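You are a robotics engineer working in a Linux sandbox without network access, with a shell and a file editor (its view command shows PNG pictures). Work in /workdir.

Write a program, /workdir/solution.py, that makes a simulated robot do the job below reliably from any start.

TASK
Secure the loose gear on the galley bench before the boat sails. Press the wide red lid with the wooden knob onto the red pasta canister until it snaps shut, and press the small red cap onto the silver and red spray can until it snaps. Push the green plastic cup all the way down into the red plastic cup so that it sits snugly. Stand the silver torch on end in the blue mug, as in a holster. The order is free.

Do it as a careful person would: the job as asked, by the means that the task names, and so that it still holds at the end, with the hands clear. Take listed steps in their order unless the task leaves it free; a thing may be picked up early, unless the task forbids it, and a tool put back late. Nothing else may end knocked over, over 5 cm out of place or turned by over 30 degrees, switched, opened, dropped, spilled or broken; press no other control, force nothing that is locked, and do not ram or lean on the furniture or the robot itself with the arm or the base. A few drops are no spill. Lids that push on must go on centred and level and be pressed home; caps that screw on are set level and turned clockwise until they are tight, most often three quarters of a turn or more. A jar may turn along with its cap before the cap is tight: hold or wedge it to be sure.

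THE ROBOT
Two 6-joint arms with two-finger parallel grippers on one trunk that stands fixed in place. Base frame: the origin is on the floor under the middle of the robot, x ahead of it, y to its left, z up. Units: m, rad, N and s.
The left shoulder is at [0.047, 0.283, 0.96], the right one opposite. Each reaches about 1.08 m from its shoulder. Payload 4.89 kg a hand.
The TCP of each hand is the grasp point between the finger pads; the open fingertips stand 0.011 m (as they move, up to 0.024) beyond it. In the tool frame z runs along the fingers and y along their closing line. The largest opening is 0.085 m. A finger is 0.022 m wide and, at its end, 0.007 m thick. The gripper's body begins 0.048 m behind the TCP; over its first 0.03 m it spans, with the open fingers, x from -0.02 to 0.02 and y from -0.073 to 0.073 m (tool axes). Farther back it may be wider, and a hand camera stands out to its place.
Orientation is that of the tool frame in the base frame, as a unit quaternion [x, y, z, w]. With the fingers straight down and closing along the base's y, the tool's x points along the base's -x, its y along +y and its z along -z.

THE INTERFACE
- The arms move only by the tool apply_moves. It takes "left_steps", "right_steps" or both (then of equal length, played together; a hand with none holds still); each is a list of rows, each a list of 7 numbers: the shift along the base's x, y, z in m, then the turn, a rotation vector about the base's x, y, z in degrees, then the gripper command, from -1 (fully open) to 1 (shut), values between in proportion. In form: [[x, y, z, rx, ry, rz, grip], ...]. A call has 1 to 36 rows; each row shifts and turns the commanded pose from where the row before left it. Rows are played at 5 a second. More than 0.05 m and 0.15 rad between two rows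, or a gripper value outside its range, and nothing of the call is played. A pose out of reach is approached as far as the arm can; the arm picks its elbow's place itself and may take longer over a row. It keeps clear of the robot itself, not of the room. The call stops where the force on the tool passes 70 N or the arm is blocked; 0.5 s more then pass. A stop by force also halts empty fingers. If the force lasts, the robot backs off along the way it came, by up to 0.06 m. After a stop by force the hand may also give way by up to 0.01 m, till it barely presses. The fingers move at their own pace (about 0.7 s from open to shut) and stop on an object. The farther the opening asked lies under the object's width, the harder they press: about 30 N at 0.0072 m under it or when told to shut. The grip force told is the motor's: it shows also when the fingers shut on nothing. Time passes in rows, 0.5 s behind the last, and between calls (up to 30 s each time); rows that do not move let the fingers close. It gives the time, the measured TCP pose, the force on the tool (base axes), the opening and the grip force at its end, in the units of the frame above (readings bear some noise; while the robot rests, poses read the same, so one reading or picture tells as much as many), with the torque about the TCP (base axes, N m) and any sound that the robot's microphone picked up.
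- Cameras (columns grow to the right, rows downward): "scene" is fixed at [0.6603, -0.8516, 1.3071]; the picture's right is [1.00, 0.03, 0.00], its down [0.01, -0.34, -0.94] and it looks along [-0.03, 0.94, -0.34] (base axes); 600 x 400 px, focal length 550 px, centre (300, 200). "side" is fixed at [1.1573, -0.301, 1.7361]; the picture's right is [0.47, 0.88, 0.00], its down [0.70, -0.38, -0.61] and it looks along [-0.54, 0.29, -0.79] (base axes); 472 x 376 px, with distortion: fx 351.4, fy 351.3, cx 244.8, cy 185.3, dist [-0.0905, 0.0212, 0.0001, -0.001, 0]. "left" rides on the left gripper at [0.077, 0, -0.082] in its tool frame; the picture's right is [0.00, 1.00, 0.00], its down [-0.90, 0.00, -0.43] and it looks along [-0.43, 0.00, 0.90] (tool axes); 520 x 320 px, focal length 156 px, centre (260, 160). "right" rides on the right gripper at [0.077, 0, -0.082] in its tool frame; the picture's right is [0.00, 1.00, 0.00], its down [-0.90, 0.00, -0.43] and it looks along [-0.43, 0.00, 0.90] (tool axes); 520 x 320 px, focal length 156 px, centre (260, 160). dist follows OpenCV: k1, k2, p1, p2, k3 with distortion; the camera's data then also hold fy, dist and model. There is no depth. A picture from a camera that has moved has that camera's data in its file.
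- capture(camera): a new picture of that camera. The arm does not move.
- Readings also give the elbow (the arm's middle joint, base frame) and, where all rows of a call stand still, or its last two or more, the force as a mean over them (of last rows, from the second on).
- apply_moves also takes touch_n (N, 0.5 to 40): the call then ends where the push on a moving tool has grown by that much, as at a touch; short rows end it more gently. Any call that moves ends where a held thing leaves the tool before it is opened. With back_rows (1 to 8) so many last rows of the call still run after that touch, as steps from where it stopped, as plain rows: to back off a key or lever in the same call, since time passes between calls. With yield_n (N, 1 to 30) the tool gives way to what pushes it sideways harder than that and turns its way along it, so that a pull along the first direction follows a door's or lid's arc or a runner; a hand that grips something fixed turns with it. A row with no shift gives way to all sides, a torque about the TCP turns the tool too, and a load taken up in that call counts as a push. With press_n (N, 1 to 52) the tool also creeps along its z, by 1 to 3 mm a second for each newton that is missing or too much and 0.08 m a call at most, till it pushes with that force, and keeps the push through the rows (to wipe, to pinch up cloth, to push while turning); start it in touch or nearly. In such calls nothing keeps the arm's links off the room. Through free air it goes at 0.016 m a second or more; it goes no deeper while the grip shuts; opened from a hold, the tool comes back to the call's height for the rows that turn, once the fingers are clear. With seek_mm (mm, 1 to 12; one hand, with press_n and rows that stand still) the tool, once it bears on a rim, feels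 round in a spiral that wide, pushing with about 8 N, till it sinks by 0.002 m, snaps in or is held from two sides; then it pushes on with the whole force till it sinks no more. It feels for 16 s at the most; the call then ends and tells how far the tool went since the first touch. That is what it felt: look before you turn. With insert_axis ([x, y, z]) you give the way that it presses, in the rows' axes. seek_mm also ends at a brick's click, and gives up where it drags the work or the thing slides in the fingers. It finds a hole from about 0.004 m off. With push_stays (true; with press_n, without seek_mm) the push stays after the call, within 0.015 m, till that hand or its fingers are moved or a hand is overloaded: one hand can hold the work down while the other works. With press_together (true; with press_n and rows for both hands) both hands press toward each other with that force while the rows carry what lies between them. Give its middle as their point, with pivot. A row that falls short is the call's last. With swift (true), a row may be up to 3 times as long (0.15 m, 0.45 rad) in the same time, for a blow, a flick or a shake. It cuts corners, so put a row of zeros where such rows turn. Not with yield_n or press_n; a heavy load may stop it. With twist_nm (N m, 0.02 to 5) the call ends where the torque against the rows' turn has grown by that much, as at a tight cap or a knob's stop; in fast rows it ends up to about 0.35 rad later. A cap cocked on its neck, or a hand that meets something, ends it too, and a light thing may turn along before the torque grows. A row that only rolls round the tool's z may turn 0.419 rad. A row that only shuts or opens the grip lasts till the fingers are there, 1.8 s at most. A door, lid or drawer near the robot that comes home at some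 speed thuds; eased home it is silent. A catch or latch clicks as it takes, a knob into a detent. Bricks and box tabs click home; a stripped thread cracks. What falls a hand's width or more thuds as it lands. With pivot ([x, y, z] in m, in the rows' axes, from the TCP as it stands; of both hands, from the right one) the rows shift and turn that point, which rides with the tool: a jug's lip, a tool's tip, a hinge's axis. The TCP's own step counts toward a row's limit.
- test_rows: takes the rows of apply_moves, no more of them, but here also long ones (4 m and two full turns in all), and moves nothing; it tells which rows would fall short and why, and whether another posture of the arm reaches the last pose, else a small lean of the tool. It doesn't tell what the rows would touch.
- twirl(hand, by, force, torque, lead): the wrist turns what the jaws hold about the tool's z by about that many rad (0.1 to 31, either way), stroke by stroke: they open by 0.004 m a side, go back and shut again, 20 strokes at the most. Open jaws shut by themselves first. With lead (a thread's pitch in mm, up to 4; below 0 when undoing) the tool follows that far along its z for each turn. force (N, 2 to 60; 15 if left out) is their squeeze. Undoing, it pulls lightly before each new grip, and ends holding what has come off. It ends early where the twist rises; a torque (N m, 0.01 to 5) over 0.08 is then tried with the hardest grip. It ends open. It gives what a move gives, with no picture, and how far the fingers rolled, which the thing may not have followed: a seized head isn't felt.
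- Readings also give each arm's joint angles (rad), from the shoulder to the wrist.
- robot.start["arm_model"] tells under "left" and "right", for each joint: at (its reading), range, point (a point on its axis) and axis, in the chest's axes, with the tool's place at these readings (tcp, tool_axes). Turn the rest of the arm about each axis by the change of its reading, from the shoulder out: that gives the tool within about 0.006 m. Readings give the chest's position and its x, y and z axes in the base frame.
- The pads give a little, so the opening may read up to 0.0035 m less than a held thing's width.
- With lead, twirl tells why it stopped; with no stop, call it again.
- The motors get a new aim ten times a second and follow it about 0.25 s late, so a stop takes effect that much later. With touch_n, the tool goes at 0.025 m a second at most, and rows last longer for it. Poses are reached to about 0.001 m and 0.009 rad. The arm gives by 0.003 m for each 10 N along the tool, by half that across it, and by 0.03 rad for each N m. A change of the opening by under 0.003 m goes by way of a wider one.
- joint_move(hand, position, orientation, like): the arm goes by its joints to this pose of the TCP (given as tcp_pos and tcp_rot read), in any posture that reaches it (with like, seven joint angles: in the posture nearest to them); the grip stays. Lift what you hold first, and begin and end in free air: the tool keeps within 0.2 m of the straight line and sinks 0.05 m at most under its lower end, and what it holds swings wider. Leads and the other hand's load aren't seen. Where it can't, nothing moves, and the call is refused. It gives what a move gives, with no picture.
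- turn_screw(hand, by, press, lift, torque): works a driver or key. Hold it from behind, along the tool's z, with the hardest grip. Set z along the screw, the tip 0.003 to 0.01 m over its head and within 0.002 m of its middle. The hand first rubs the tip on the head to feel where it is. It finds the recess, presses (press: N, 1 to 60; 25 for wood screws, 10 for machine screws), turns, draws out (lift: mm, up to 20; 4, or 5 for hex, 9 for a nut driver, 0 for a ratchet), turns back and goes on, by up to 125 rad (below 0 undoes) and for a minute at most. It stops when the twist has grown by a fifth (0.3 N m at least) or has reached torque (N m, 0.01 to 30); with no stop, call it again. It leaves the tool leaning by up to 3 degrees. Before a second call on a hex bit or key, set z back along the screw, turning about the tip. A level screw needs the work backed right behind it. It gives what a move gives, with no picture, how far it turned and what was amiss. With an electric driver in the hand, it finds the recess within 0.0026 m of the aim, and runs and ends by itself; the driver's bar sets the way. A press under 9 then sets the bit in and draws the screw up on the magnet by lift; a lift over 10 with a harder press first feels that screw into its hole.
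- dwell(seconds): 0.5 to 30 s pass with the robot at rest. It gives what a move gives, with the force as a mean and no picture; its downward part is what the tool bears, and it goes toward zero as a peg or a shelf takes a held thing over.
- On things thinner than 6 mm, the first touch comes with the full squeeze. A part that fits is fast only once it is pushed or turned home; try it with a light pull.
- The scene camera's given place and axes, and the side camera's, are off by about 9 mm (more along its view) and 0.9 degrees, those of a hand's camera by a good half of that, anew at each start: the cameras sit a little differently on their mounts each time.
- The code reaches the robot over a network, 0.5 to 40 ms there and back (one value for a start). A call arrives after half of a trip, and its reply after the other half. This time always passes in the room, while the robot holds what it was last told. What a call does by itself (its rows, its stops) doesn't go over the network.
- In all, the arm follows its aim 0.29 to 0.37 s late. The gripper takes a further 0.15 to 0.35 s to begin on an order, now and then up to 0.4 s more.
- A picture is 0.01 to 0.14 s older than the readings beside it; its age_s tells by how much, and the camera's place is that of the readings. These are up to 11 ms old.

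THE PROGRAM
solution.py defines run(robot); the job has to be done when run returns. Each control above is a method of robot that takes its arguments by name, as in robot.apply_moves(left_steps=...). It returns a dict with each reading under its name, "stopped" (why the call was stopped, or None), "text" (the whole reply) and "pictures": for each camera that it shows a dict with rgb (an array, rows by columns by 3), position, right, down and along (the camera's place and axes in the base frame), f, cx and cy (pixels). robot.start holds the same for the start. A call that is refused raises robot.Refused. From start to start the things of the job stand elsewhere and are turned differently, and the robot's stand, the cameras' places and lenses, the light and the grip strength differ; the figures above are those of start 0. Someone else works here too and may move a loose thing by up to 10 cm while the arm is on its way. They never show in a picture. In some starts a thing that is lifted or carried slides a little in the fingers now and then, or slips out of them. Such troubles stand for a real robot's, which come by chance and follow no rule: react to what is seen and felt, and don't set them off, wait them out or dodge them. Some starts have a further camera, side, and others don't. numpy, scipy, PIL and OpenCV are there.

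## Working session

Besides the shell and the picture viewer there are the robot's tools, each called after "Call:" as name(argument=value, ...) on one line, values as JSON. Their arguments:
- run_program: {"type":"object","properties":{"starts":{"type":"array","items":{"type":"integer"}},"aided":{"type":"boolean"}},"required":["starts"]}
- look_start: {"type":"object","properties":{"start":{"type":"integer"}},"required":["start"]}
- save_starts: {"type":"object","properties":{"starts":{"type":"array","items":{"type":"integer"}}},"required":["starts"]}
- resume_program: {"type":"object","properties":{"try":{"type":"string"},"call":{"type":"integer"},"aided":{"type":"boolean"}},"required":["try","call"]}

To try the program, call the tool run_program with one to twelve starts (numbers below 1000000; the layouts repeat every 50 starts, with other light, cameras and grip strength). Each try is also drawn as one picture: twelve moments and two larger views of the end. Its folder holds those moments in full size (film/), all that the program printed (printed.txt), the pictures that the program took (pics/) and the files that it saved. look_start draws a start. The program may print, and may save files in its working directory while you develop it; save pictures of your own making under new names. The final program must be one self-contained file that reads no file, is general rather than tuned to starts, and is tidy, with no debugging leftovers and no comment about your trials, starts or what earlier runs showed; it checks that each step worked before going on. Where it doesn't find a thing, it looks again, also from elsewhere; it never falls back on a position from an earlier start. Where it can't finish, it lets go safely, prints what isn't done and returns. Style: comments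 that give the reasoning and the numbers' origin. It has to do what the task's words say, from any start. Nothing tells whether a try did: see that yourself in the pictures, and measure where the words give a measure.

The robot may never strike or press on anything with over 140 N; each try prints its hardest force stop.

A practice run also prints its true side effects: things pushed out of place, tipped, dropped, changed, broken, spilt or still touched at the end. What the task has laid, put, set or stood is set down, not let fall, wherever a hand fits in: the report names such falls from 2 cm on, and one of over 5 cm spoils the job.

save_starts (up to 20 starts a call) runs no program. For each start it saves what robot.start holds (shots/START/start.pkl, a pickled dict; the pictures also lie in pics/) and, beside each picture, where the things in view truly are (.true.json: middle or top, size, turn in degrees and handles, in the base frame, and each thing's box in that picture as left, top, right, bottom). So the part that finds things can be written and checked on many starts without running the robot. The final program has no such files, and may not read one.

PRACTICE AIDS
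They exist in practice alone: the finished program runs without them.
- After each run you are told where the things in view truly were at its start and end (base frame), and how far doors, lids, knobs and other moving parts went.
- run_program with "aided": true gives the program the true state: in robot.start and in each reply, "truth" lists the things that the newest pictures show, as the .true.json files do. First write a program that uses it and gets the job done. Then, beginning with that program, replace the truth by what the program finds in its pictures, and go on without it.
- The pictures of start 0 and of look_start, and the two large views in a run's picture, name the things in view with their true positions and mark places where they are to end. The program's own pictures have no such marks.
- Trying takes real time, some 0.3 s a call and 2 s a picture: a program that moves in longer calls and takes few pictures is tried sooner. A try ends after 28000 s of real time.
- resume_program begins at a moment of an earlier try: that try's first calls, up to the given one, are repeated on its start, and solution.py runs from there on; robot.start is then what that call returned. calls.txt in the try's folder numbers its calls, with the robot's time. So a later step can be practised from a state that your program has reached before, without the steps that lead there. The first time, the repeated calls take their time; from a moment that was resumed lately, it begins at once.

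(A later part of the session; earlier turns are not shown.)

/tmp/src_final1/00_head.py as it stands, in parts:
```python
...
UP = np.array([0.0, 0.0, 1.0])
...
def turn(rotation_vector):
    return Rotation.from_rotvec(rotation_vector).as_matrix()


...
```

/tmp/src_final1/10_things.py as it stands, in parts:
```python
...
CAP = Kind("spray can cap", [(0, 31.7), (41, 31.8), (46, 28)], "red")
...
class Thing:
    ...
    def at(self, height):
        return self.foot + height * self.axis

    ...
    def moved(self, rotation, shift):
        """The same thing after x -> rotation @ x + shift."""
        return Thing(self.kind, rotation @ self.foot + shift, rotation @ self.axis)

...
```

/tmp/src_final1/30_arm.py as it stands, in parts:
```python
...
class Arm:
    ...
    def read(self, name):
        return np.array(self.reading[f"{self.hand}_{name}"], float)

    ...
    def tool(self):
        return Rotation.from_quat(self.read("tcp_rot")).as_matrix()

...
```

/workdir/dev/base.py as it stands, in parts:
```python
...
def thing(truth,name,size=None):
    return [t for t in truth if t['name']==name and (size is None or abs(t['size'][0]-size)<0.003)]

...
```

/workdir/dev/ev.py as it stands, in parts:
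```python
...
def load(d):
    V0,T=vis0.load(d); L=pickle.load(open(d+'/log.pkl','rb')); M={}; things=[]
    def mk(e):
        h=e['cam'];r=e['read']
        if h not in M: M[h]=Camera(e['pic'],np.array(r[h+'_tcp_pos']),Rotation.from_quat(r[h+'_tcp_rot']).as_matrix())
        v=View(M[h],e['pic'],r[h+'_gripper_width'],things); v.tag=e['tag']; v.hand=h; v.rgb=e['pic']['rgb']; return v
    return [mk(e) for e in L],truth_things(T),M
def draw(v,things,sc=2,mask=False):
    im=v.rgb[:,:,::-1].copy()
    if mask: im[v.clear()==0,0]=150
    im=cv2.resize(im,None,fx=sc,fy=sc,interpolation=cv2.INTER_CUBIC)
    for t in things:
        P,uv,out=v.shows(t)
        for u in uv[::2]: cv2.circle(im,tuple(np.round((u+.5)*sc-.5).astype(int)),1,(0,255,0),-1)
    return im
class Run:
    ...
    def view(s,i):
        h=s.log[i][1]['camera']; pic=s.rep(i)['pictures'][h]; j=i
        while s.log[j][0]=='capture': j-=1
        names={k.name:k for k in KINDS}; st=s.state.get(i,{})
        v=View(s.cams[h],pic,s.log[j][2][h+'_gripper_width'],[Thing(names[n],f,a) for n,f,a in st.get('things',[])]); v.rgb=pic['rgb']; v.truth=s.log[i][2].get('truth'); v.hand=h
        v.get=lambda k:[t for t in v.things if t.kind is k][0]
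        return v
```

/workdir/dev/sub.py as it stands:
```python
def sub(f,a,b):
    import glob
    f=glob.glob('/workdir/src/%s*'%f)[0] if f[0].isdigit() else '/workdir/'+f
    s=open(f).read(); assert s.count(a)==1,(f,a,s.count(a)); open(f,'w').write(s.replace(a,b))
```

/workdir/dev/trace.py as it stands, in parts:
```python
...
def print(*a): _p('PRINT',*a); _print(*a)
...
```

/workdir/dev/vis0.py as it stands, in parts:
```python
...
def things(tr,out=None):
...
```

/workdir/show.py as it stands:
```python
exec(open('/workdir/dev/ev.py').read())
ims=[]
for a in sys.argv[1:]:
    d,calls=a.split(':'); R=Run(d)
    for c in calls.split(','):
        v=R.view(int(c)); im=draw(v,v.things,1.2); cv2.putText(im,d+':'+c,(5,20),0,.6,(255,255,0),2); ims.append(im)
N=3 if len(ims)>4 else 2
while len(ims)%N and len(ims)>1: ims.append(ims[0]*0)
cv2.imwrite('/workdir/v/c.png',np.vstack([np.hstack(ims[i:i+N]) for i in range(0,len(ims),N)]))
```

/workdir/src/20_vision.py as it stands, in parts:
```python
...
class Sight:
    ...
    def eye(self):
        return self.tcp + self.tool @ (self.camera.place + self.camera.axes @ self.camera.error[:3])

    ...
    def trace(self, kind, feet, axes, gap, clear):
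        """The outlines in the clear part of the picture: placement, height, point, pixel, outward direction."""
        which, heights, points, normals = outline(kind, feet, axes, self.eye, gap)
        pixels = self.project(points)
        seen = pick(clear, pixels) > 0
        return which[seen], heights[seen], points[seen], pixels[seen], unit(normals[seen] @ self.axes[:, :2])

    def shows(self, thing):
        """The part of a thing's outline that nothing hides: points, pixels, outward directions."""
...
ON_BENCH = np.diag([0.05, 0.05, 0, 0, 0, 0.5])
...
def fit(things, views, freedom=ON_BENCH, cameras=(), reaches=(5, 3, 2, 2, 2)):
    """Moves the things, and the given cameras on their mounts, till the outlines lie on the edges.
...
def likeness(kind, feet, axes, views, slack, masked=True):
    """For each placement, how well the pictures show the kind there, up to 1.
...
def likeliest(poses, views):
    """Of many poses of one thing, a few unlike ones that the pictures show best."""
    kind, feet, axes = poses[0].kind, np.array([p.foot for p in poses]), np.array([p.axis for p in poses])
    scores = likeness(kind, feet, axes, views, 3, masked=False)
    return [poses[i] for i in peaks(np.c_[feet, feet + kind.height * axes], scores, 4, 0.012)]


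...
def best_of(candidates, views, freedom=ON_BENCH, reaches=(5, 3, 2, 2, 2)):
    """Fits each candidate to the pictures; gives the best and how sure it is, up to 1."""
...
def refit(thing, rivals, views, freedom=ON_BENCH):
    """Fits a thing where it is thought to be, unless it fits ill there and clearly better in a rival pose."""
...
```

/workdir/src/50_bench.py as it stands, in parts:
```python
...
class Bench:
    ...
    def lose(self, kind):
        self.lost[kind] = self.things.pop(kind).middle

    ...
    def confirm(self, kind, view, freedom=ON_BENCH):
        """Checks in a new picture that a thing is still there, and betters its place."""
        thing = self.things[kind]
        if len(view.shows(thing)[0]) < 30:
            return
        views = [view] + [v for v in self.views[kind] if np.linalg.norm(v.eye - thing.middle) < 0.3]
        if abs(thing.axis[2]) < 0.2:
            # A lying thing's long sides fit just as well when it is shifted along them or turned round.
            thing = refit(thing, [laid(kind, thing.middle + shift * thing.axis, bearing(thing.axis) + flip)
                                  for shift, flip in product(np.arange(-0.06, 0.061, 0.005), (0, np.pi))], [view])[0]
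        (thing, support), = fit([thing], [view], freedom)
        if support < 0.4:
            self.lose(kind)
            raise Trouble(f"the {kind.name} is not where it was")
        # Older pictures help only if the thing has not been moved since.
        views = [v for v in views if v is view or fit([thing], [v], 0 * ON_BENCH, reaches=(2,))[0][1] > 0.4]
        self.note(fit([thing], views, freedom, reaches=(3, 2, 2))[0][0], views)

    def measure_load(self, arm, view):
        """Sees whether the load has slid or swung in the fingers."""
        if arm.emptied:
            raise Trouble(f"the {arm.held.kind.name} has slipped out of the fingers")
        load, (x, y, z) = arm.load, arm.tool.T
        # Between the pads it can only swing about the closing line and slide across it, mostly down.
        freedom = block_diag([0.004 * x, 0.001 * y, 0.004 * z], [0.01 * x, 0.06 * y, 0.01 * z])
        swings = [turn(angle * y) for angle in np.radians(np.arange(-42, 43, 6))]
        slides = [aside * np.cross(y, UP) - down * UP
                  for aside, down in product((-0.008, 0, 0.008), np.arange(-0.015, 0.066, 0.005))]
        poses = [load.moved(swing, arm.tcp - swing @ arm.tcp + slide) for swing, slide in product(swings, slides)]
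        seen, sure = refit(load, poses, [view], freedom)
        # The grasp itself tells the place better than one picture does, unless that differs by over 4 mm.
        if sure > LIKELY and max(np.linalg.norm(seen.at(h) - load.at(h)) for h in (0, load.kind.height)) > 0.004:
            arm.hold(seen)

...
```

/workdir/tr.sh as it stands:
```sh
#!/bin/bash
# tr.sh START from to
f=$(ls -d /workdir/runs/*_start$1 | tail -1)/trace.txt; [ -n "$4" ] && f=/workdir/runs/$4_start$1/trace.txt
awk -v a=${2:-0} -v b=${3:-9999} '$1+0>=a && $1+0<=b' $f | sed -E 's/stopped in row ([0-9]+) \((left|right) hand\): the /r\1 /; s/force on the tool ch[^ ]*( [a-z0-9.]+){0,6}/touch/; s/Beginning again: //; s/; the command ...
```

Call:
run_program(starts=[398,395], aided=true)

```text
start 398: the program ran to its end; ended at 462 s after 190 calls; force stops 0; side effects: torch is still touched; picture: runs/081_start398/film.png
truly, at the start (base frame, m): canister middle [0.77, -0.18, 0.927], turned -109.0 degrees; penetrating oil can middle [0.55, 0.2, 0.941], turned -92.0 degrees; plastic cup middle [0.805, 0.18, 0.911], turned -54.0 degrees; spare beaker top [0.786, -0.046, 0.864], turned -156.0 degrees; torch middle [0.606, 0.035, 0.882], turned -125.0 degrees; mug blue top [0.55, -0.167, 0.864], turned 92.0 degrees; lid middle [0.66, 0.33, 0.883], turned -90.0 degrees; enamel mug middle [0.55, -0.152, 0.9], turned 92.0 degrees
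truly, at the end (base frame, m): canister middle [0.77, -0.18, 0.927], turned -109.0 degrees; penetrating oil can middle [0.55, 0.2, 0.941], turned -92.0 degrees; plastic cup middle [0.805, 0.18, 0.911], turned -54.0 degrees; spare beaker top [0.786, -0.046, 0.864], turned -156.0 degrees; torch middle [0.672, 0.08, 0.882], turned -120.0 degrees; mug blue top [0.55, -0.167, 0.864], turned 92.0 degrees; lid middle [0.687, -0.029, 0.883], turned 162.0 degrees; plastic cup middle [0.786, -0.046, 0.91], turned -156.0 degrees; enamel mug middle [0.55, -0.152, 0.9], turned 92.0 degrees; cereal bowl middle [0.95, -0.11, 0.894], turned -90.0 degrees; dish cloth middle [0.89, 0.181, 0.862]; teaspoon middle [1.045, -0.1, 0.867], turned -85.0 degrees; lid middle [0.64, -0.41, 0.882], turned -90.0 degrees; pan locker door middle [0.539, -0.085, 0.489], turned to 0.0 degrees (shut 0.0, open 108.0)
truly, parts that move: top drawer unit drawer slides from 0 (shut) to 475 (open) mm: 0 at the start, 0 to 0 on the way, 0 at the end; spray bottle trigger turns from 0 (shut) to 20 (open) degrees: -0 at the start, -0 to -0 on the way, -0 at the end; kitchen scale tare button slides from 0 (shut) to 2 (open) mm: -0 at the start, -0 to -0 on the way, -0 at the end; pan locker door turns from 0 (shut) to 108 (open) degrees: 0 at the start, 0 to 0 on the way, 0 at the end
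forced spray can cap 0.026 0.48
T the left arm was stopped: stopped in row 5 (left hand): the force on the tool changed by as much as was asked; the commanded pose now lies on the row's line, as far along as the tool got
forced spray can cap 0.026 0.52
forced spray can cap 0.026 1.85
Beginning again: the left hand lost its hold.
Beginning again: the spray can cap needs another grasp.
Beginning again: the spray can cap needs another grasp.
Beginning again: the spray can cap is not where it was.
Traceback (most recent call last):
  File "solution.py", line 1874, in run
    try: _run(_R)
         ~~~~^^^^
  File "solution.py", line 1894, in _run
    print(g.finish(j))
          ~~~~~~~~^^^
  File "solution.py", line 1512, in finish
    if self.do(job):
       ~~~~~~~^^^^^
  File "solution.py", line 1591, in do
    return super().do(job)
           ~~~~~~~~~~^^^^^
  File "solution.py", line 1489, in do
    self.fetch(job)
    ~~~~~~~~~~^^^^^
  File "solution.py", line 1270, in fetch
    self.take(hold, arm, grasp)
    ~~~~~~~~~^^^^^^^^^^^^^^^^^^
  File "solution.py", line 1846, in g
    fn(self,*a); return f(self,*a,**k)
                        ~^^^^^^^^^^^^^
  File "solution.py", line 1574, in take
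    super().take(job, arm, grasp)
    ~~~~~~~~~~~~^^^^^^^^^^^^^^^^^
  File "solution.py", line 1278, in take
    self.close_on(job, arm, grasp)
    ~~~~~~~~~~~~~^^^^^^^^^^^^^^^^^
  File "solution.py", line 1846, in g
    fn(self,*a); return f(self,*a,**k)
                        ~^^^^^^^^^^^^^
  File "solution.py", line 1292, in close_on
    self.confirm(job.kind, self.look(arm))
                           ~~~~~~~~~^^^^^
  File "solution.py", line 1816, in g
    r=f(self,*a,**k); after(self,r,*a); return r
  File "solution.py", line 1049, in look
    picture = self.robot.capture(camera=arm.hand)["pictures"][arm.hand]
              ~~~~~~~~~~~~~~~~~~^^^^^^^^^^^^^^^^^
  File "solution.py", line 1790, in f
    if len(s.log)>LIMIT[0] or sum('not to be seen' in l for l in _OUT)>=2: raise RuntimeError('cut')
                                                                           ^^^^^^^^^^^^^^^^^^^^^^^^^
RuntimeError: cut

start 395: the program ran to its end; ended at 206 s after 88 calls; force stops 0; side effects: none; picture: runs/081_start395/film.png
truly, at the start (base frame, m): canister middle [0.828, -0.298, 0.927], turned -103.0 degrees; penetrating oil can middle [0.623, 0.002, 0.941], turned -109.0 degrees; plastic cup middle [0.925, 0.111, 0.911], turned -27.0 degrees; spare beaker top [0.738, -0.101, 0.864], turned 127.0 degrees; torch middle [0.49, 0.207, 0.882], turned -88.0 degrees; mug blue top [0.499, -0.204, 0.864], turned 56.0 degrees; lid middle [0.61, 0.33, 0.883], turned -90.0 degrees; enamel mug middle [0.507, -0.192, 0.9], turned 56.0 degrees; dish brush middle [0.735, 0.47, 0.88], turned -88.0 degrees; dish cloth middle [0.84, 0.181, 0.862]
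truly, at the end (base frame, m): canister middle [0.828, -0.298, 0.927], turned -103.0 degrees; penetrating oil can middle [0.623, 0.002, 0.941], turned -109.0 degrees; plastic cup middle [0.738, -0.098, 0.954], turned -123.0 degrees; spare beaker top [0.738, -0.098, 0.864], turned 129.0 degrees; torch middle [0.49, 0.207, 0.882], turned -88.0 degrees; mug blue top [0.499, -0.204, 0.864], turned 56.0 degrees; plastic cup middle [0.738, -0.098, 0.91], turned 129.0 degrees; cereal bowl middle [0.9, -0.11, 0.894], turned -90.0 degrees; enamel mug middle [0.507, -0.192, 0.9], turned 56.0 degrees; teaspoon middle [0.995, -0.1, 0.867], turned -85.0 degrees; lid middle [0.59, -0.41, 0.882], turned -90.0 degrees; funnel middle [1.015, -0.28, 0.922], turned -90.0 degrees; kitchen scale middle [0.84, -0.495, 0.869], turned -90.0 degrees; lid middle [1.14, -0.185, 1.07], turned -90.0 degrees; dish cloth middle [0.84, 0.181, 0.862]; water bottle middle [1.14, -0.185, 0.966], turned -90.0 degrees
truly, parts that move: top drawer unit drawer slides from 0 (shut) to 475 (open) mm: 0 at the start, 0 to 0 on the way, 0 at the end; spray bottle trigger turns from 0 (shut) to 20 (open) degrees: -0 at the start, -0 to -0 on the way, -0 at the end; kitchen scale tare button slides from 0 (shut) to 2 (open) mm: -0 at the start, -0 to -0 on the way, -0 at the end
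forced green cup 0.092 0.33
forced green cup 0.03 2.06
T the left arm was stopped: stopped in row 4 (left hand): the force on the tool changed by as much as was asked; the commanded pose now lies on the row's line, as far along as the tool got
forced green cup 0.03 3.52
T the left arm was stopped: stopped in row 3 (left hand): the force on the tool changed by as much as was asked; the commanded pose now lies on the row's line, as far along as the tool got
True
```

```bash
cd /workdir; ./sum.py; grep -h "TAKE\|find\|PRINT\|letgo" runs/081_start39*/trace.txt | awk '$1>22' | cut -c1-150
```

```text
081_start395 <22:forced green cup 0.092 0.33> | 22:cup/L SETDOWN <42:forced green cup 0.03 2.06> | 42:cup/L <48:T touch> <51:forced green cup 0.03 3.52> | 51:cup/L <57:T touch> | 63:cup/L T[-2. -0.6 0.7] <88:True> | 205.5s cpu 20
081_start398 <22:forced spray can cap 0.026 0.48> | 22:cap/L <29:T touch> <32:forced spray can cap 0.026 0.52> | 32:cap/L SETDOWN <51:forced spray can cap 0.026 1.85> | 51:cap/L SETDOWN | 77:cap/L SETDOWN | 94:cap/L <107:left hand lost its hold.> | 117:cap/R SETDOWN | 136:cap/R <139:spray can cap needs another grasp.> | 142:cap/R SETDOWN | 160:cap/R <163:spray can cap needs another grasp.> | 166:cap/L <174:spray can cap is not where it was.> | 184:cap/R CRASH | 461.5s cpu 58
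 40 108.8 letgo [678.6 233.9 895.5] [-120.   -40.6] foot-goal [-0.6 -0.   0.7] f 24.2
 42 111.9 PRINT forced green cup 0.03 2.06
 42 111.9 TAKE green cup left [710.  287.3 890.8] [-120.   15.]
 48 125.0 PRINT T the left arm was stopped: stopped in row 4 (left hand): the force on the tool changed by as much as was asked; the commanded pose no
 51 129.9 PRINT forced green cup 0.03 3.52
 51 129.9 TAKE green cup left [705.6 288.9 890.8] [-119.5   22.5]
 57 140.2 PRINT T the left arm was stopped: stopped in row 3 (left hand): the force on the tool changed by as much as was asked; the commanded pose no
 63 153.1   find green cup at [696. 273. 892.] err [ 0.4  1.6 -0.6] tilt 85.4/85 [-0.5 -0.9  0.1] 0.77
 63 153.1   find green cup at [696. 273. 892.] err [ 0.4  1.6 -0.6] tilt 85.4/85 [-0.5 -0.9  0.1] 0.77
 63 153.1 TAKE green cup left [675.7 236.2 895.7] [-119.7  -37.5]
 82 193.2 letgo [738.  -98.6 995.5] [-110.    47.9] foot-goal [ 0.9  1.  -1.4] f 24.6
 88 205.5 PRINT True
 29  91.3 PRINT T the left arm was stopped: stopped in row 5 (left hand): the force on the tool changed by as much as was asked; the commanded pose no
 32  95.9 PRINT forced spray can cap 0.026 0.52
 32  95.9 TAKE spray can cap left [659.1 330.4 886. ] [ 80.  -52.5]
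 49 134.3 letgo [699.8 274.5 893.6] [-89.6  37.3] foot-goal [-0.  -0.1  1.3] f 24.9
 51 137.4 PRINT forced spray can cap 0.026 1.85
 51 137.4 TAKE spray can cap left [700.  273.  891.8] [90.  37.5]
 68 173.1 letgo [701.8 269.4 879.8] [-230.1  -51.7] foot-goal [0.4 0.5 3.6] f 23.7
 77 198.0   find spray can cap at [696. 273. 883.] err [0.4 0.2 0. ] tilt 0.0/180 [0. 0. 1.] 0.72
 77 198.0   find spray can cap at [693. 274. 892.] err [-3.4  1.4  8.8] tilt 90.0/180 [ 1.  -0.2  0. ] 0.48
 77 198.0   find spray can cap at [693. 272. 892.] err [-2.8 -1.3  8.8] tilt 90.0/180 [1.  0.3 0. ] 0.48
 77 198.0   find spray can cap at [696. 273. 883.] err [-0.2  0.1  0. ] tilt 180.0/180 [ 0.  0. -1.] 0.84
 77 198.0 TAKE spray can cap left [693.9 273.4 883.3] [350.  30.]
 92 231.0 letgo [699.2 268.  895.2] [ 90.  -60.1] foot-goal [-0.8 -1.6  1.6] f 24.7
 94 233.9 TAKE spray can cap left [700.  267.  891.8] [-90.  -22.5]
107 258.6 PRINT Beginning again: the left hand lost its hold.
117 278.3   find spray can cap at [707.  92. 883.] err [ 1.5 -2.6  0. ] tilt 0.0/180 [0. 0. 1.] 0.77
117 278.3   find spray can cap at [704.  99. 892.] err [-1.   4.1  8.8] tilt 90.0/180 [-0.3 -0.9  0. ] 0.46
117 278.3   find spray can cap at [705. 103. 892.] err [-0.   7.6  8.8] tilt 90.0/180 [0.1 1.  0. ] 0.47
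117 278.3   find spray can cap at [705.  96. 883.] err [-0.4  0.7  0. ] tilt 180.0/180 [ 0.  0. -1.] 0.79
117 278.3 TAKE spray can cap right [702.1  95.7 883.3] [ 0.  37.5]
134 330.3 letgo [704.   29.2 899.8] [-210.   -14.4] foot-goal [0.6 0.6 3.3] f 24.6
136 333.2 TAKE spray can cap right [702.6  28.5 891.8] [-30.   -7.5]
139 342.0 PRINT Beginning again: the spray can cap needs another grasp.
142 346.5 TAKE spray can cap right [742.5  12.5 891.8] [-23.6  15. ]
158 379.1 letgo [654.4  -3.9 903.7] [-30.2  52.1] foot-goal [ 5.3 -1.6 21.6] f 25.2
160 382.2 TAKE spray can cap right [662.6 -11.5 891.8] [-30.   -7.5]
163 387.2 PRINT Beginning again: the spray can cap needs another grasp.
166 391.6 TAKE spray can cap left [689.4 -31.6 891.8] [-33.8   7.5]
174 412.8 PRINT Beginning again: the spray can cap is not where it was.
184 438.8   find spray can cap at [687. -31. 883.] err [-0.  -1.7  0. ] tilt 0.0/180 [0. 0. 1.] 0.58
184 438.8   find spray can cap at [686. -31. 892.] err [-0.8 -2.   8.8] tilt 90.0/180 [0.2 1.  0. ] 0.41
184 438.8   find spray can cap at [683. -30. 892.] err [-4.  -1.1  8.8] tilt 90.0/180 [-0.1 -1.   0. ] 0.39
184 438.8   find spray can cap at [687. -31. 883.] err [-0.4 -1.7  0. ] tilt 180.0/180 [ 0.  0. -1.] 0.80
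184 438.8 TAKE spray can cap right [685.6 -28.  882.9] [110. -45.]
```

```bash
cd /workdir; ./tr.sh 398 94 190 081 | grep -v "find\|covering" | cut -c1-170; python3 show.py 081_start398:101,105,106,128,130,132,139,152,156,163,169,174
```

```text
 94 233.9 TAKE cap left [700 267 891.8] [-90 -22.5]
 98 243.6 confirm cap at [693 269 892] err [-0.8 -0.5 -1.2] tilt 90.0/90 n 88 sup 0.97
100 247.0 confirm cap at [693 269 892] err [-0.9 -0.2 -1.2] tilt 90.0/90 n 88 sup 0.97
102 250.7 confirm cap at [693 269 892] err [-1 -0.4 -1.2] tilt 90.0/90 n 86 sup 0.96
106 255.9 load cap at [693 269 917] err [0.2 -0.4 -1.1] tilt 90.0/90 held [24.4 -0 10.5] seen [0.6 -0.6 -1.2] 1.00 [] w 0.0647
107 258.6 move left None z 1.0699 F [-0.1, 0.2, -0.1] w 0.0001 r10 held thing left the tool;
107 258.6 PRINT the left hand lost its hold.
117 278.3 TAKE cap right [702.1 95.7 883.3] [0 37.5]
121 303.0 confirm cap at [704 94 883] err [-0.6 -1.2 0 ] tilt 180.0/180 n 91 sup 1.00
123 306.2 confirm cap at [704 94 883] err [-0.6 -1.2 0 ] tilt 180.0/180 n 87 sup 1.00
125 309.7 confirm cap at [704 94 883] err [-0.7 -1.1 0 ] tilt 180.0/180 n 38 sup 1.00
129 314.8 load cap at [703 94 907] err [-1.3 -0.2 -0.2] tilt 179.8/180 held [-15.4 -0 -17.4] seen [-0.6 -0.2 -0.3] 1.00 [] w 0.0652
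129 314.8 SETDOWN [700 30 891.8] [0.9 -0.5 0 ]
131 322.8 load cap at [702 28 949] err [2.6 -2.2 -1.4] tilt 51.9/86 held [-27 0.5 -2 ] seen [-0 -0 -0] 0.58 [0.12 0.58] w 0.0649
133 326.2 load cap at [700 32 916] err [0.5 -1.4 -2.6] tilt 89.7/124 held [-27 0.5 -2 ] seen [-0.9 0.3 0.5] 0.56 [0.56 0.56] w 0.0649
134 330.3 move right 2.5 z 0.8998 F [0.6, -0.3, 0.6] w 0.0649 r17 touch
134 330.3 letgo [704 29.2 899.8] [-210 -14.4] foot-goal [0.6 0.6 3.3] f 24.6
136 333.2 TAKE cap right [702.6 28.5 891.8] [-30 -7.5]
139 342.0 confirm cap at [740 14 892] err [-1.3 -1.3 8.8] tilt 90.0/180 n 94 sup 0.49
139 342.0 PRINT the cap needs another grasp.
142 346.5 TAKE cap right [742.5 12.5 891.8] [-23.6 15 ]
145 355.5 confirm cap at [739 14 892] err [-1.7 -1.3 8.8] tilt 90.0/180 n 96 sup 0.47
147 359.0 confirm cap at [736 16 892] err [-5.3 0.5 8.8] tilt 90.0/180 n 96 sup 0.44
149 362.8 confirm cap at [736 15 892] err [-5.5 0.4 8.8] tilt 90.0/180 n 60 sup 0.53
153 368.4 load cap at [741 14 908] err [0.6 -0.8 0.6] tilt 126.6/180 held [14.7 -1.1 -8.6] seen [0 0 0] 0.44 [0.28 0.44] w 0.066
153 368.4 SETDOWN [660 -10 891.8] [0.9 -0.5 0 ]
155 373.1 load cap at [659 -12 951] err [0.2 -1 0.3] tilt 90.4/144 held [14.7 -1.1 -8.6] seen [0.6 -0.1 -1.9] 0.35 [0.35 0.38] w 0.066
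157 375.3 load cap at [660 -8 916] err [-1 -1.1 0.2] tilt 136.1/143 held [-1.7 -1.2 -13.6] seen [0 0 -0] 0.45 [0.33 0.45] w 0.066
158 379.1 move right 2.5 z 0.9037 F [0.7, -0.4, 0.0] w 0.066 r15 touch
158 379.1 letgo [654.4 -3.9 903.7] [-30.2 52.1] foot-goal [5.3 -1.6 21.6] f 25.2
160 382.2 TAKE cap right [662.6 -11.5 891.8] [-30 -7.5]
163 387.2 confirm cap at [687 -30 892] err [-0.1 -0.9 8.8] tilt 90.0/180 n 94 sup 0.58
163 387.2 PRINT the cap needs another grasp.
166 391.6 TAKE cap left [689.4 -31.6 891.8] [-33.8 7.5]
170 405.6 confirm cap at [685 -28 892] err [-1.6 1 8.8] tilt 90.0/180 n 93 sup 0.44
172 409.0 confirm cap at [682 -27 892] err [-4.5 2.3 8.8] tilt 90.0/180 n 95 sup 0.42
174 412.8 PRINT the cap is not where it was.
184 438.8 TAKE cap right [685.6 -28 882.9] [110 -45]
187 454.8 confirm cap at [687 -29 883] err [-0.5 -0.3 0 ] tilt 180.0/180 n 66 sup 1.00
189 458.1 confirm cap at [687 -29 883] err [-0.4 -0.3 0 ] tilt 180.0/180 n 56 sup 1.00
190 461.5 Traceback (most recent call last):
190 461.5 cpu 58 rss 228Traceback (most recent call last):
  File "/workdir/show.py", line 6, in <module>
    v=R.view(int(c)); im=draw(v,v.things,1.2); cv2.putText(im,d+':'+c,(5,20),0,.6,(255,255,0),2); ims.append(im)
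  File "<string>", line 34, in view
KeyError: 'camera'
```

View /workdir/v/c.png

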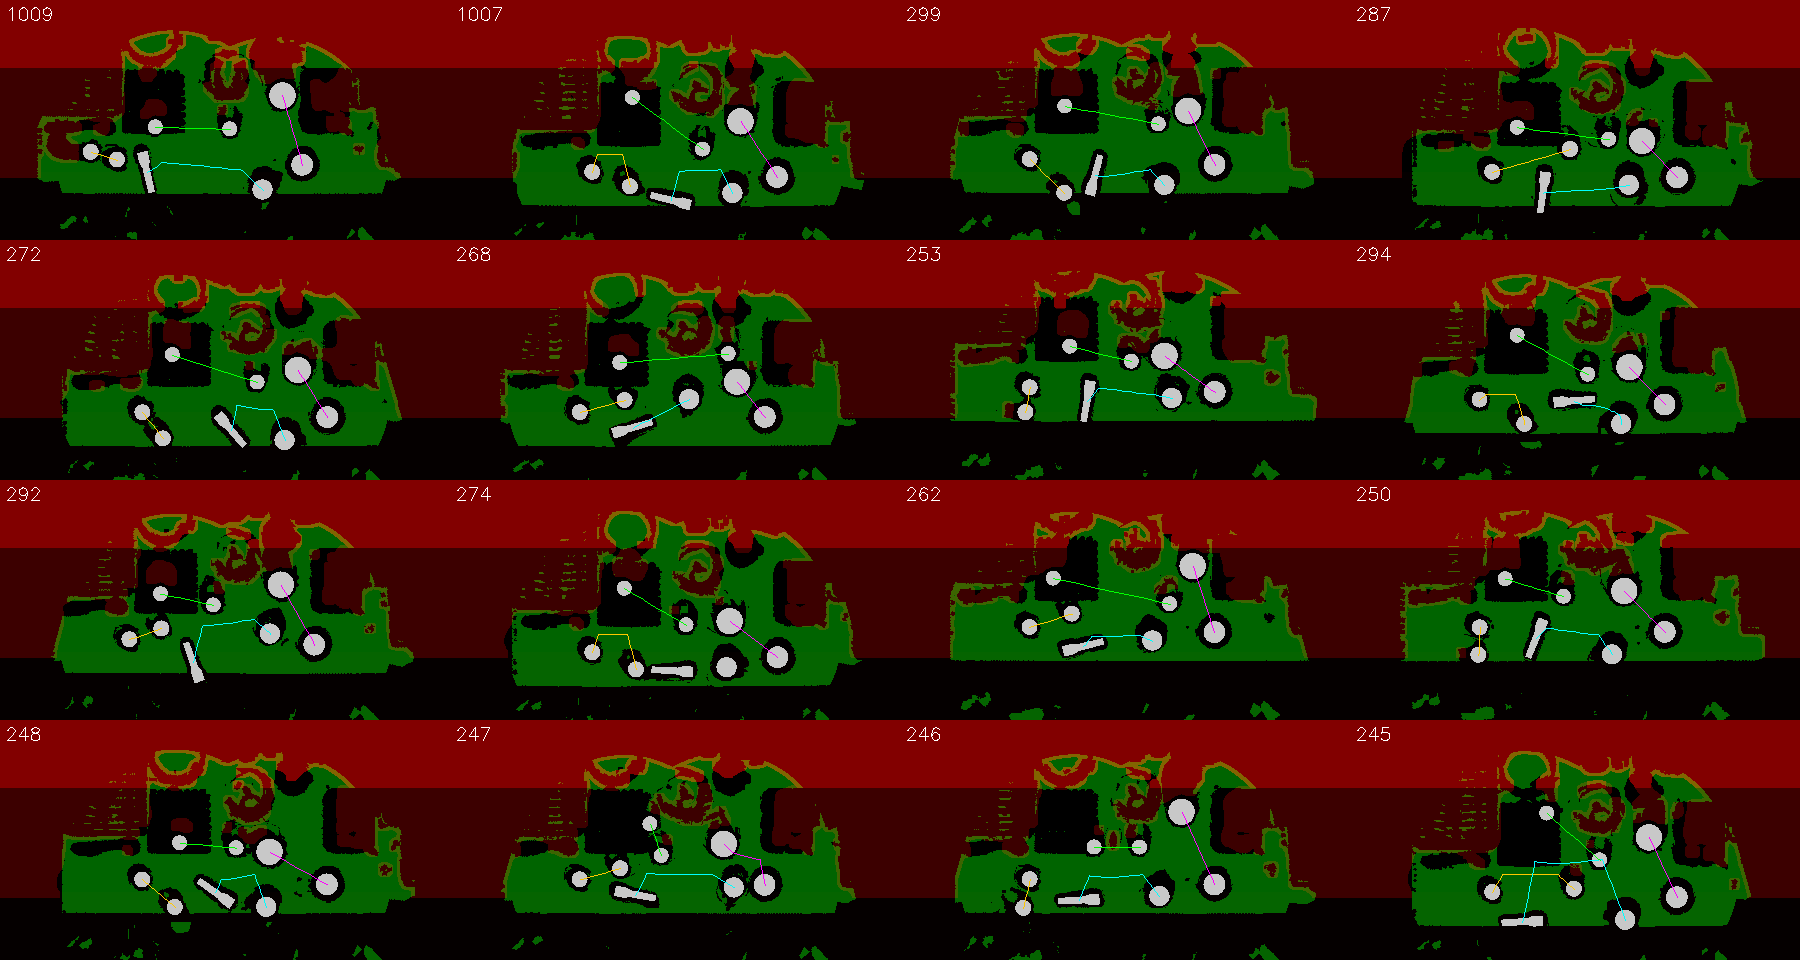

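```bash
cd /workdir; cat > /tmp/t7.py <<'E'
exec(open('/workdir/dev/ev.py').read())
R=Run('081_start398'); ims=[]
for i in (129,131,133,139):
    v=R.view(i); caps=[t for t in v.things if t.kind is CAP]
    ims.append(draw(v,caps,1.7))
    (t,s),=fit(caps,[v],0*ON_BENCH,reaches=(2,)); print(i,s,len(v.shows(caps[0])[0]),likeness(CAP,caps[0].foot[None],caps[0].axis[None],[v],2,masked=False))
cv2.imwrite('v/c.png',np.vstack([np.hstack(ims[:2]),np.hstack(ims[2:])]))
E
python3 /tmp/t7.py; sed -n '/^def edges/,/^def likeness/p' src/20_vision.py | head -56
```

```text
129 0.9743589743589743 39 [0.344]
131 0.06359091921451505 51 [0.0008]
133 0.8668959502131507 33 [0.3759]
139 0.02253781561373124 90 [0.002]
def edges(view, thing, reach):
    """Looks for the thing's edge within reach pixels of each outline point that nothing hides.

    Gives the points, their outward pixel directions, how far out the edge lies and how sure it is.
    """
    points, pixels, out = view.shows(thing)
    if not len(points):
        return points, out, np.zeros(0), np.zeros(0)
    step = 0.25
    offsets = np.arange(-reach - 2, reach + 2 + step, step)
    across = (pixels[:, None] + offsets[:, None] * out[:, None]).astype(np.float32)
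    tones = cv2.remap(view.tones, across, None, cv2.INTER_CUBIC, borderMode=cv2.BORDER_REPLICATE)
    # Shadows and gloss shift a coloured thing's brightness edge, but not its colour edge.
    weights = [1.0 if thing.kind.colour == "silver" else 0.35, 1.0, 1.0]
    slope = np.linalg.norm(ndimage.gaussian_filter1d(tones, 0.6 / step, axis=1, order=1) * weights, axis=2) / step
    crests = (slope > np.roll(slope, 1, axis=1)) & (slope >= np.roll(slope, -1, axis=1)) & (np.abs(offsets) <= reach)
    merit = crests * slope * np.exp(-0.5 * (offsets / reach) ** 2)
    rows, best = np.arange(len(points)), np.clip(merit.argmax(axis=1), 1, len(offsets) - 2)
    before, top, after = (slope[rows, best + k] for k in (-1, 0, 1))
    vertex = np.clip(0.5 * (before - after) / np.minimum(before - 2 * top + after, -1e-9), -1, 1)
    return points, out, offsets[best] + step * vertex, ramp(merit[rows, best], 0.01, 0.05)


def fit(things, views, freedom=ON_BENCH, cameras=(), reaches=(5, 3, 2, 2, 2)):
    """Moves the things, and the given cameras on their mounts, till the outlines lie on the edges.

    Gives the things as fitted, each with its support: the share of its outline that then
    has an edge within a pixel, or from close by within the profile's own error of 1.2 mm.
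    """
    things = list(things)
    scale = block_diag(*[freedom.T] * len(things), *[np.diag(ON_MOUNT)] * len(cameras))
    gone = np.concatenate([np.zeros(6 * len(things))] + [camera.error / ON_MOUNT for camera in cameras])
    for reach in reaches:
        parts = []
        for view, (k, thing) in product(views, enumerate(things)):
            points, out, miss, sure = edges(view, thing, reach)
            # How the outline moves along its normal, in pixels, as the point moves in space.
            axes, rays = view.axes, points - view.eye
            local = rays @ axes
            push = view.camera.focal / local[:, 2:] * np.c_[out, -dot(out, local[:, :2]) / local[:, 2]] @ axes.T
            slope = np.zeros((len(points), len(scale)))
            slope[:, 6 * k:6 * k + 6] = np.c_[push, np.cross(points - thing.middle, push)]
            if view.camera in cameras:
                m = 6 * (len(things) + cameras.index(view.camera))
                slope[:, m:m + 6] = -np.c_[push @ axes, np.cross(rays, push) @ axes]
            slack = np.maximum(0.0012 * view.camera.focal / local[:, 2], 1.0)
            parts.append((slope @ scale, miss, sure, slack, np.full(len(miss), k)))
        slope, miss, sure, slack, owner = (np.concatenate(column) for column in zip(*parts))
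        step = np.zeros(len(scale))
        for width in reach * np.array([1.0, 0.5, 0.3, 0.25]):      # Cauchy weights, ever narrower
            weighted = slope.T * sure / (1 + ((miss - slope @ step) / width) ** 2)
            step = np.linalg.solve(weighted @ slope + np.eye(len(scale)), weighted @ miss - gone)
        gone += step
        changes = (scale @ step).reshape(-1, 6)
        for k, (thing, change) in enumerate(zip(things, changes)):
            rotation = turn(change[3:])
```

View /workdir/v/c.png

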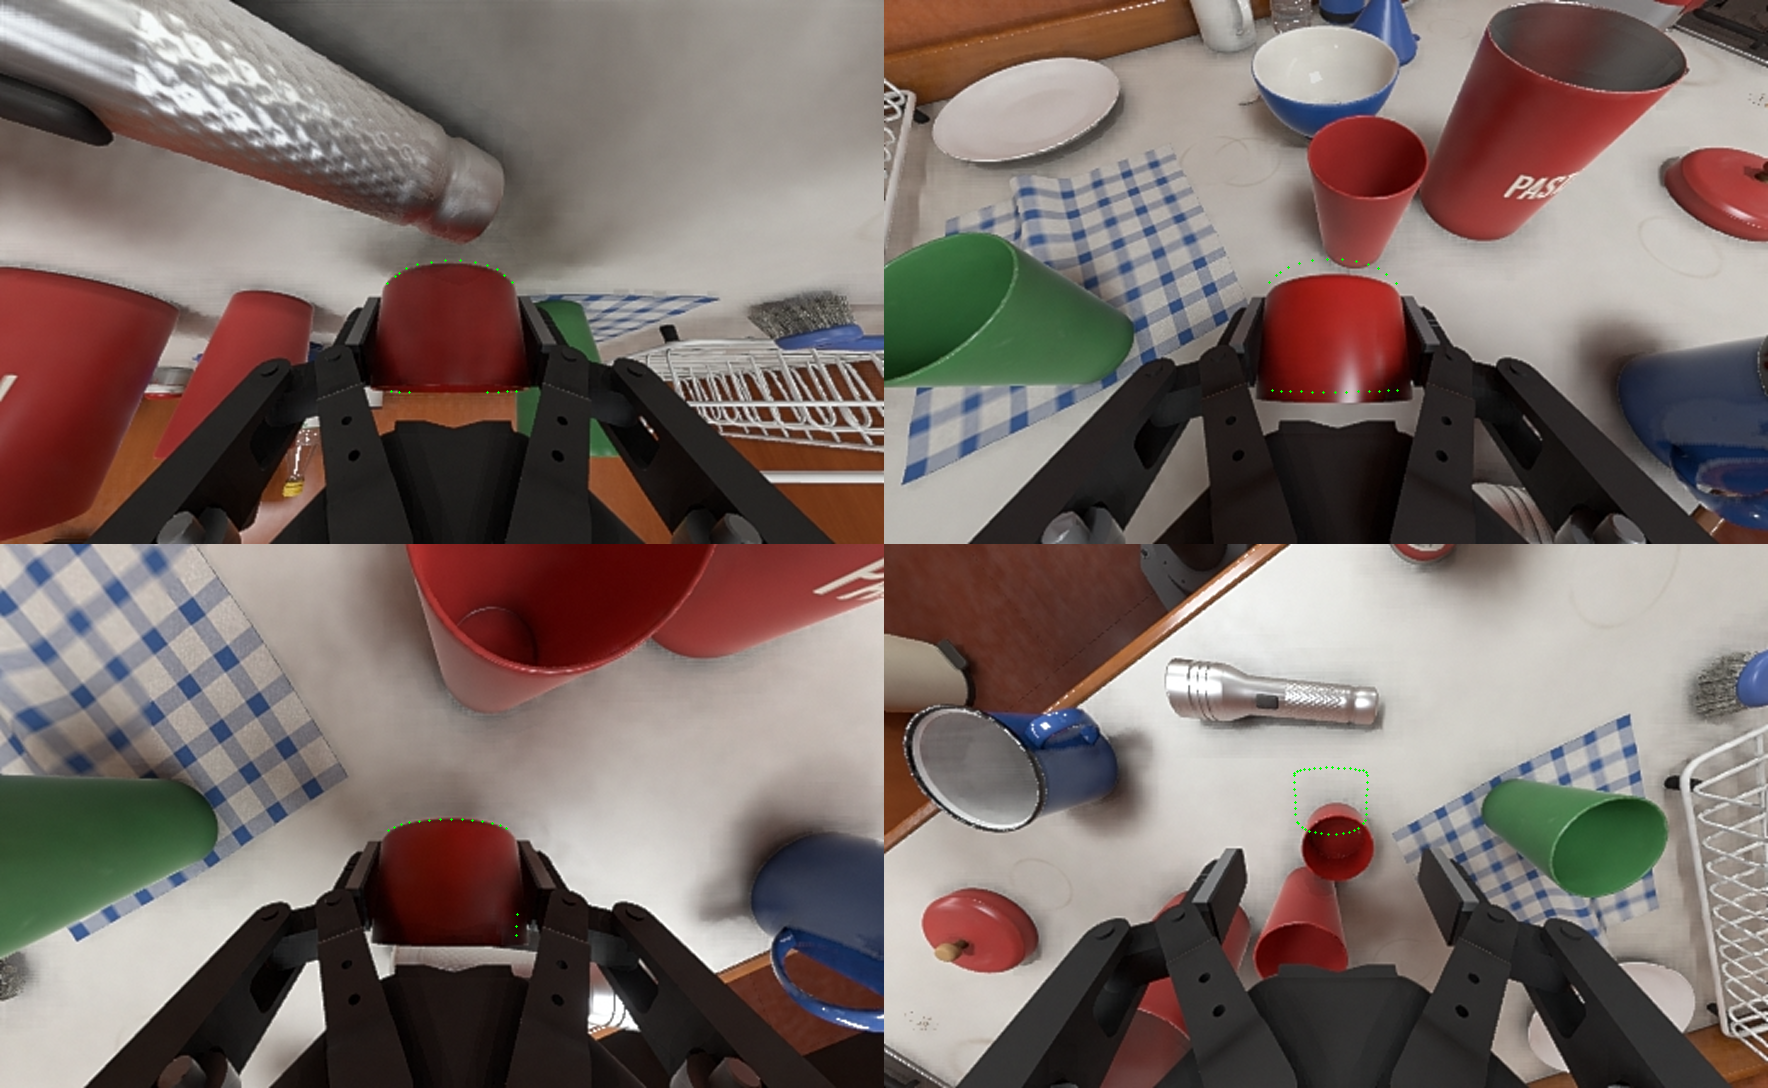

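```bash
cd /workdir; cat > /tmp/e5.py <<'E'
exec(open('/workdir/dev/sub.py').read())
sub('50','''        poses = [load.moved(swing, arm.tcp - swing @ arm.tcp + slide) for swing, slide in product(swings, slides)]
        seen, sure = refit(load, poses, [view], freedom)
''','''        slid = [load.moved(np.eye(3), slide) for slide in slides]
        swung = [load.moved(swing, arm.tcp - swing @ arm.tcp + slide) for swing, slide in product(swings, slides)]
        # Seen from the side, the two can look alike; a plain slide is the likelier.
        seen, sure = refit(refit(load, slid, [view], freedom)[0], swung, [view], freedom)
''')
sub('50','''        if support < 0.4:
            self.lose(kind)
''','''        # What has been laid down and not seen since may have tipped up, and would then still half fit.
        if support < (0.7 if kind.painted and not thing.upright and not self.views[kind] else 0.4):
            self.lose(kind)
''')
E
python3 /tmp/e5.py; cat > /tmp/t8.py <<'E'
exec(open('/workdir/dev/ev.py').read())
import re
rows=[]
for d in ['081_start398','080_start348','080_start353']+[os.split('/')[1] for os in sorted(glob.glob('runs/079*')+glob.glob('runs/075*'))]:
    R=Run(d)
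    for l in open('runs/'+d+'/trace.txt'):
        w=l.split()
        if len(w)>3 and w[2]=='load' and '[]' not in l:
            i=int(w[0]); v=R.view(i); st=R.state[i]; load=v.things[-1]
            T=[t for t in v.truth if np.linalg.norm(np.array(t.get('centre',[9,9,9]))-load.middle)<0.06 and t['name'] in('lid','torch','plastic cup')]
            if not T: continue
            T=min(T,key=lambda t:np.linalg.norm(np.array(t['centre'])-load.middle)); c=np.array(T['centre'])
            x,y,z=v.tool.T; freedom = block_diag([0.004 * x, 0.001 * y, 0.004 * z], [0.01 * x, 0.06 * y, 0.01 * z])
            swings = [turn(angle * y) for angle in np.radians(np.arange(-42, 43, 6))]
            slides = [aside * np.cross(y, UP) - down * UP for aside, down in product((-0.008, 0, 0.008), np.arange(-0.015, 0.066, 0.005))]
            slid = [load.moved(np.eye(3), s) for s in slides]; swung=[load.moved(sw, v.tcp - sw @ v.tcp + s) for sw, s in product(swings, slides)]
            a,sa=refit(load,swung,[v],freedom); b,sb=refit(refit(load,slid,[v],freedom)[0],swung,[v],freedom)
            if np.linalg.norm(a.foot-b.foot)>0.002 or np.linalg.norm(a.at(.05)-b.at(.05))>0.002:
                f=lambda t,s:'err %.1f tilt %.0f s %.2f'%(np.linalg.norm(t.middle-c)*1000,np.degrees(np.arccos(t.axis[2])),s)
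                print(d,i,load.kind.name,'true tilt',T.get('tilt'),'| prior',f(load,0),'| old',f(a,sa),'| new',f(b,sb))
            rows.append(i)
print(len(rows))
E
time timeout 100 python3 -u /tmp/t8.py
```

```text
080_start348 58 torch true tilt 33 | prior err 40.5 tilt 93 s 0.00 | old err 38.5 tilt 96 s 0.38 | new err 38.7 tilt 98 s 0.48
080_start353 53 torch true tilt 0 | prior err 3.1 tilt 93 s 0.00 | old err 5.1 tilt 95 s 0.49 | new err 4.1 tilt 96 s 0.97
080_start353 55 torch true tilt 1 | prior err 4.7 tilt 94 s 0.00 | old err 22.9 tilt 75 s 0.54 | new err 15.5 tilt 92 s 0.53
075_start268 84 torch true tilt 0 | prior err 8.6 tilt 93 s 0.00 | old err 1.4 tilt 90 s 0.64 | new err 3.3 tilt 93 s 0.93
079_start337 136 green cup true tilt 5 | prior err 4.7 tilt 5 s 0.00 | old err 1.5 tilt 5 s 0.43 | new err 1.5 tilt 6 s 0.99
079_start344 149 green cup true tilt 5 | prior err 5.6 tilt 5 s 0.00 | old err 6.6 tilt 5 s 0.40 | new err 0.4 tilt 6 s 0.95
65
real	0m19.500s
user	0m19.459s
sys	0m0.140s
```

```bash
cd /workdir; cat > /tmp/t9.py <<'E'
exec(open('/workdir/dev/ev.py').read())
R=Run('081_start398'); v=R.view(131); load=v.things[-1]
T=min([t for t in v.truth if t['name']=='lid'],key=lambda t:np.linalg.norm(np.array(t['centre'])-load.middle)); c=np.array(T['centre']); print((c-load.middle)*1000,(c-load.middle)@v.tool*1000,T['tilt'],load.axis)
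x,y,z=v.tool.T; freedom = block_diag([0.004 * x, 0.001 * y, 0.004 * z], [0.01 * x, 0.06 * y, 0.01 * z])
slides = [aside * np.cross(y, UP) - down * UP for aside, down in product((-0.008, 0, 0.008), np.arange(-0.015, 0.066, 0.005))]
slid = [load.moved(np.eye(3), s) for s in slides]
f=lambda t,s:'d %s tilt %.0f s %.2f'%((t.middle-c)*1000,np.degrees(np.arccos(t.axis[2])),s)
for p in likeliest(slid,[v]): print(f(p,0),'->',f(*best_of([p],[v],freedom)),f(*fit([p],[v],freedom)[0]))
p=load.moved(np.eye(3),c-load.middle); print('true',f(*best_of([p],[v],freedom)),f(*fit([p],[v],freedom)[0]))
E
python3 /tmp/t9.py
```

```text
[-2.7217  1.8033 -2.9763] [-4.3485 -0.221  -0.7508] 86 [ 0.8669 -0.4985 -0.0012]
d [-4.2025  2.2025  2.9763] tilt 90 s 0.00 -> d [-3.9225  1.6668  6.6076] tilt 87 s 0.48 d [-3.9225  1.6668  6.6076] tilt 87 s 0.73
d [  2.7217  -1.8033 -12.0237] tilt 90 s 0.00 -> d [ 3.0458 -2.2974 -9.0543] tilt 86 s 0.33 d [ 3.0458 -2.2974 -9.0543] tilt 86 s 0.45
d [  9.6459  -5.809  -27.0237] tilt 90 s 0.00 -> d [  8.8644  -5.3965 -23.535 ] tilt 88 s 0.21 d [  8.8644  -5.3965 -23.535 ] tilt 88 s 0.28
d [  9.6459  -5.809  -17.0237] tilt 90 s 0.00 -> d [  7.5077  -5.2671 -19.2163] tilt 85 s 0.26 d [  7.5077  -5.2671 -19.2163] tilt 85 s 0.34
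true d [-1.7873  0.5753  2.5658] tilt 85 s 0.50 d [-1.7873  0.5753  2.5658] tilt 85 s 0.73
```

```bash
cd /workdir; python3 - <<'E'
exec(open('/workdir/dev/sub.py').read())
s=open('src/50_bench.py').read()
a=s.index('        swings = [turn(angle * y)'); b=s.index('        # The grasp itself tells the place better')
s=s[:a]+'''        slides = [aside * np.cross(y, UP) - down * UP
                  for aside, down in product((-0.008, 0, 0.008), np.arange(-0.015, 0.066, 0.005))]
        seen, sure = refit(load, [load.moved(np.eye(3), slide) for slide in slides], [view], freedom)
        # A slide can look like a swing, and is the likelier.  The light cap, held at its middle, doesn't swing.
        if load.kind is not CAP:
            swings = [turn(angle * y) for angle in np.radians(np.arange(-42, 43, 6))]
            poses = [load.moved(swing, arm.tcp - swing @ arm.tcp + slide) for swing, slide in product(swings, slides)]
            seen, sure = refit(seen, poses, [view], freedom)
'''+s[b:]
open('src/50_bench.py','w').write(s)
E
awk 'length>120' src/*.py; ./build.sh final; rm -rf /tmp/src_final2; cp -r src /tmp/src_final2; md5sum solution.py; sed -n '/def find(/,/def note/p;/def measure_load/,/def resting/p' src/50_bench.py; sed -n '/def fetch/,/def take/p' src/60_galley.py
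```

```text
1780 solution.py
362c461c0bc347d529a09df75362dac9  solution.py
    def find(self, kind, views, low, high):
        """Seeks a thing between two corners of the bench: as it is kept, fallen over, or on its target."""
        job = next((job for job in JOBS if job.kind is kind), None)
        rivals = [thing for thing in self.things.values() if thing.kind is not kind and thing.foot[2] < BENCH + 0.03]
        ways = [lying, standing] if kind is TORCH else [standing, lying, upended]
        best, sureness = None, LIKELY
        for way in ways if job and self.clutter else ways[:1]:      # only what was handled can have fallen over
            for candidate in way(kind, views, low, high):
                if any(rival.distance(candidate.middle) < 0.01 for rival in rivals):
                    continue
                thing, sure = best_of([candidate], views)
                if thing and self.clutter:                # what was there all along is a look-alike
                    sure -= 0.2 * np.mean(self.clutter.top(thing.surface()) > BENCH + 0.02)
                if sure > sureness:
                    best, sureness = thing, sure
        if job and job.target in self.things and sureness < SURE:
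            thing, sure = best_of(perched(kind, self.things[job.target], job.seat, views), views, LOOSE)
            if sure > sureness and covering(thing, views) > 0.5:
                best = thing
        if best:
            self.note(best, views)
        return best is not None

    def note(self, thing, views=()):
    def measure_load(self, arm, view):
        """Sees whether the load has slid or swung in the fingers."""
        if arm.emptied:
            raise Trouble(f"the {arm.held.kind.name} has slipped out of the fingers")
        load, (x, y, z) = arm.load, arm.tool.T
        # Between the pads it can only swing about the closing line and slide across it, mostly down.
        freedom = block_diag([0.004 * x, 0.001 * y, 0.004 * z], [0.01 * x, 0.06 * y, 0.01 * z])
        slides = [aside * np.cross(y, UP) - down * UP
                  for aside, down in product((-0.008, 0, 0.008), np.arange(-0.015, 0.066, 0.005))]
        seen, sure = refit(load, [load.moved(np.eye(3), slide) for slide in slides], [view], freedom)
        # A slide can look like a swing, and is the likelier.  The light cap, held at its middle, doesn't swing.
        if load.kind is not CAP:
            swings = [turn(angle * y) for angle in np.radians(np.arange(-42, 43, 6))]
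            poses = [load.moved(swing, arm.tcp - swing @ arm.tcp + slide) for swing, slide in product(swings, slides)]
            seen, sure = refit(seen, poses, [view], freedom)
        # The grasp itself tells the place better than one picture does, unless that differs by over 4 mm.
        if sure > LIKELY and max(np.linalg.norm(seen.at(h) - load.at(h)) for h in (0, load.kind.height)) > 0.004:
            arm.hold(seen)

    def resting_places(self, kind, near, on_side=False):
    def fetch(self, job):
        """Picks the thing up for its seat.  Where that is awkward, it is first put in a better place."""
        thing = self.things[job.kind]
        cost, arm, grasp = self.choose(job, thing, self.seat(job))
        on_side = thing.axis[2] < 0.5
        holds = [job] + [job.held_at(hold) for hold in job.spare if on_side]
        detour, least = None, cost - 0.5
        for rest in islice(self.resting_places(job.kind, thing.middle, on_side), 60):
            if cost < EASY or least < EASY:
                break
            onward = self.choose(job, rest, self.seat(job))[0]
            for added, hold in enumerate(holds):          # each next hold counts as more strain
                there, *how = self.choose(hold, thing, rest) if onward + added < least else [np.inf]
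                if there + onward + added < least:
                    detour, least = (hold, *how, rest), there + onward + added
        if detour:
            hold, arm, grasp, rest = detour
            self.take(hold, arm, grasp)
            self.set_down(hold, arm, rest)
            cost, arm, grasp = self.choose(job, rest, self.seat(job))
        if np.isinf(cost):
            raise Trouble(f"no grasp brings the {job.kind.name} to the {job.target.name}")
        self.take(job, arm, grasp)

    def take(self, job, arm, grasp):
```

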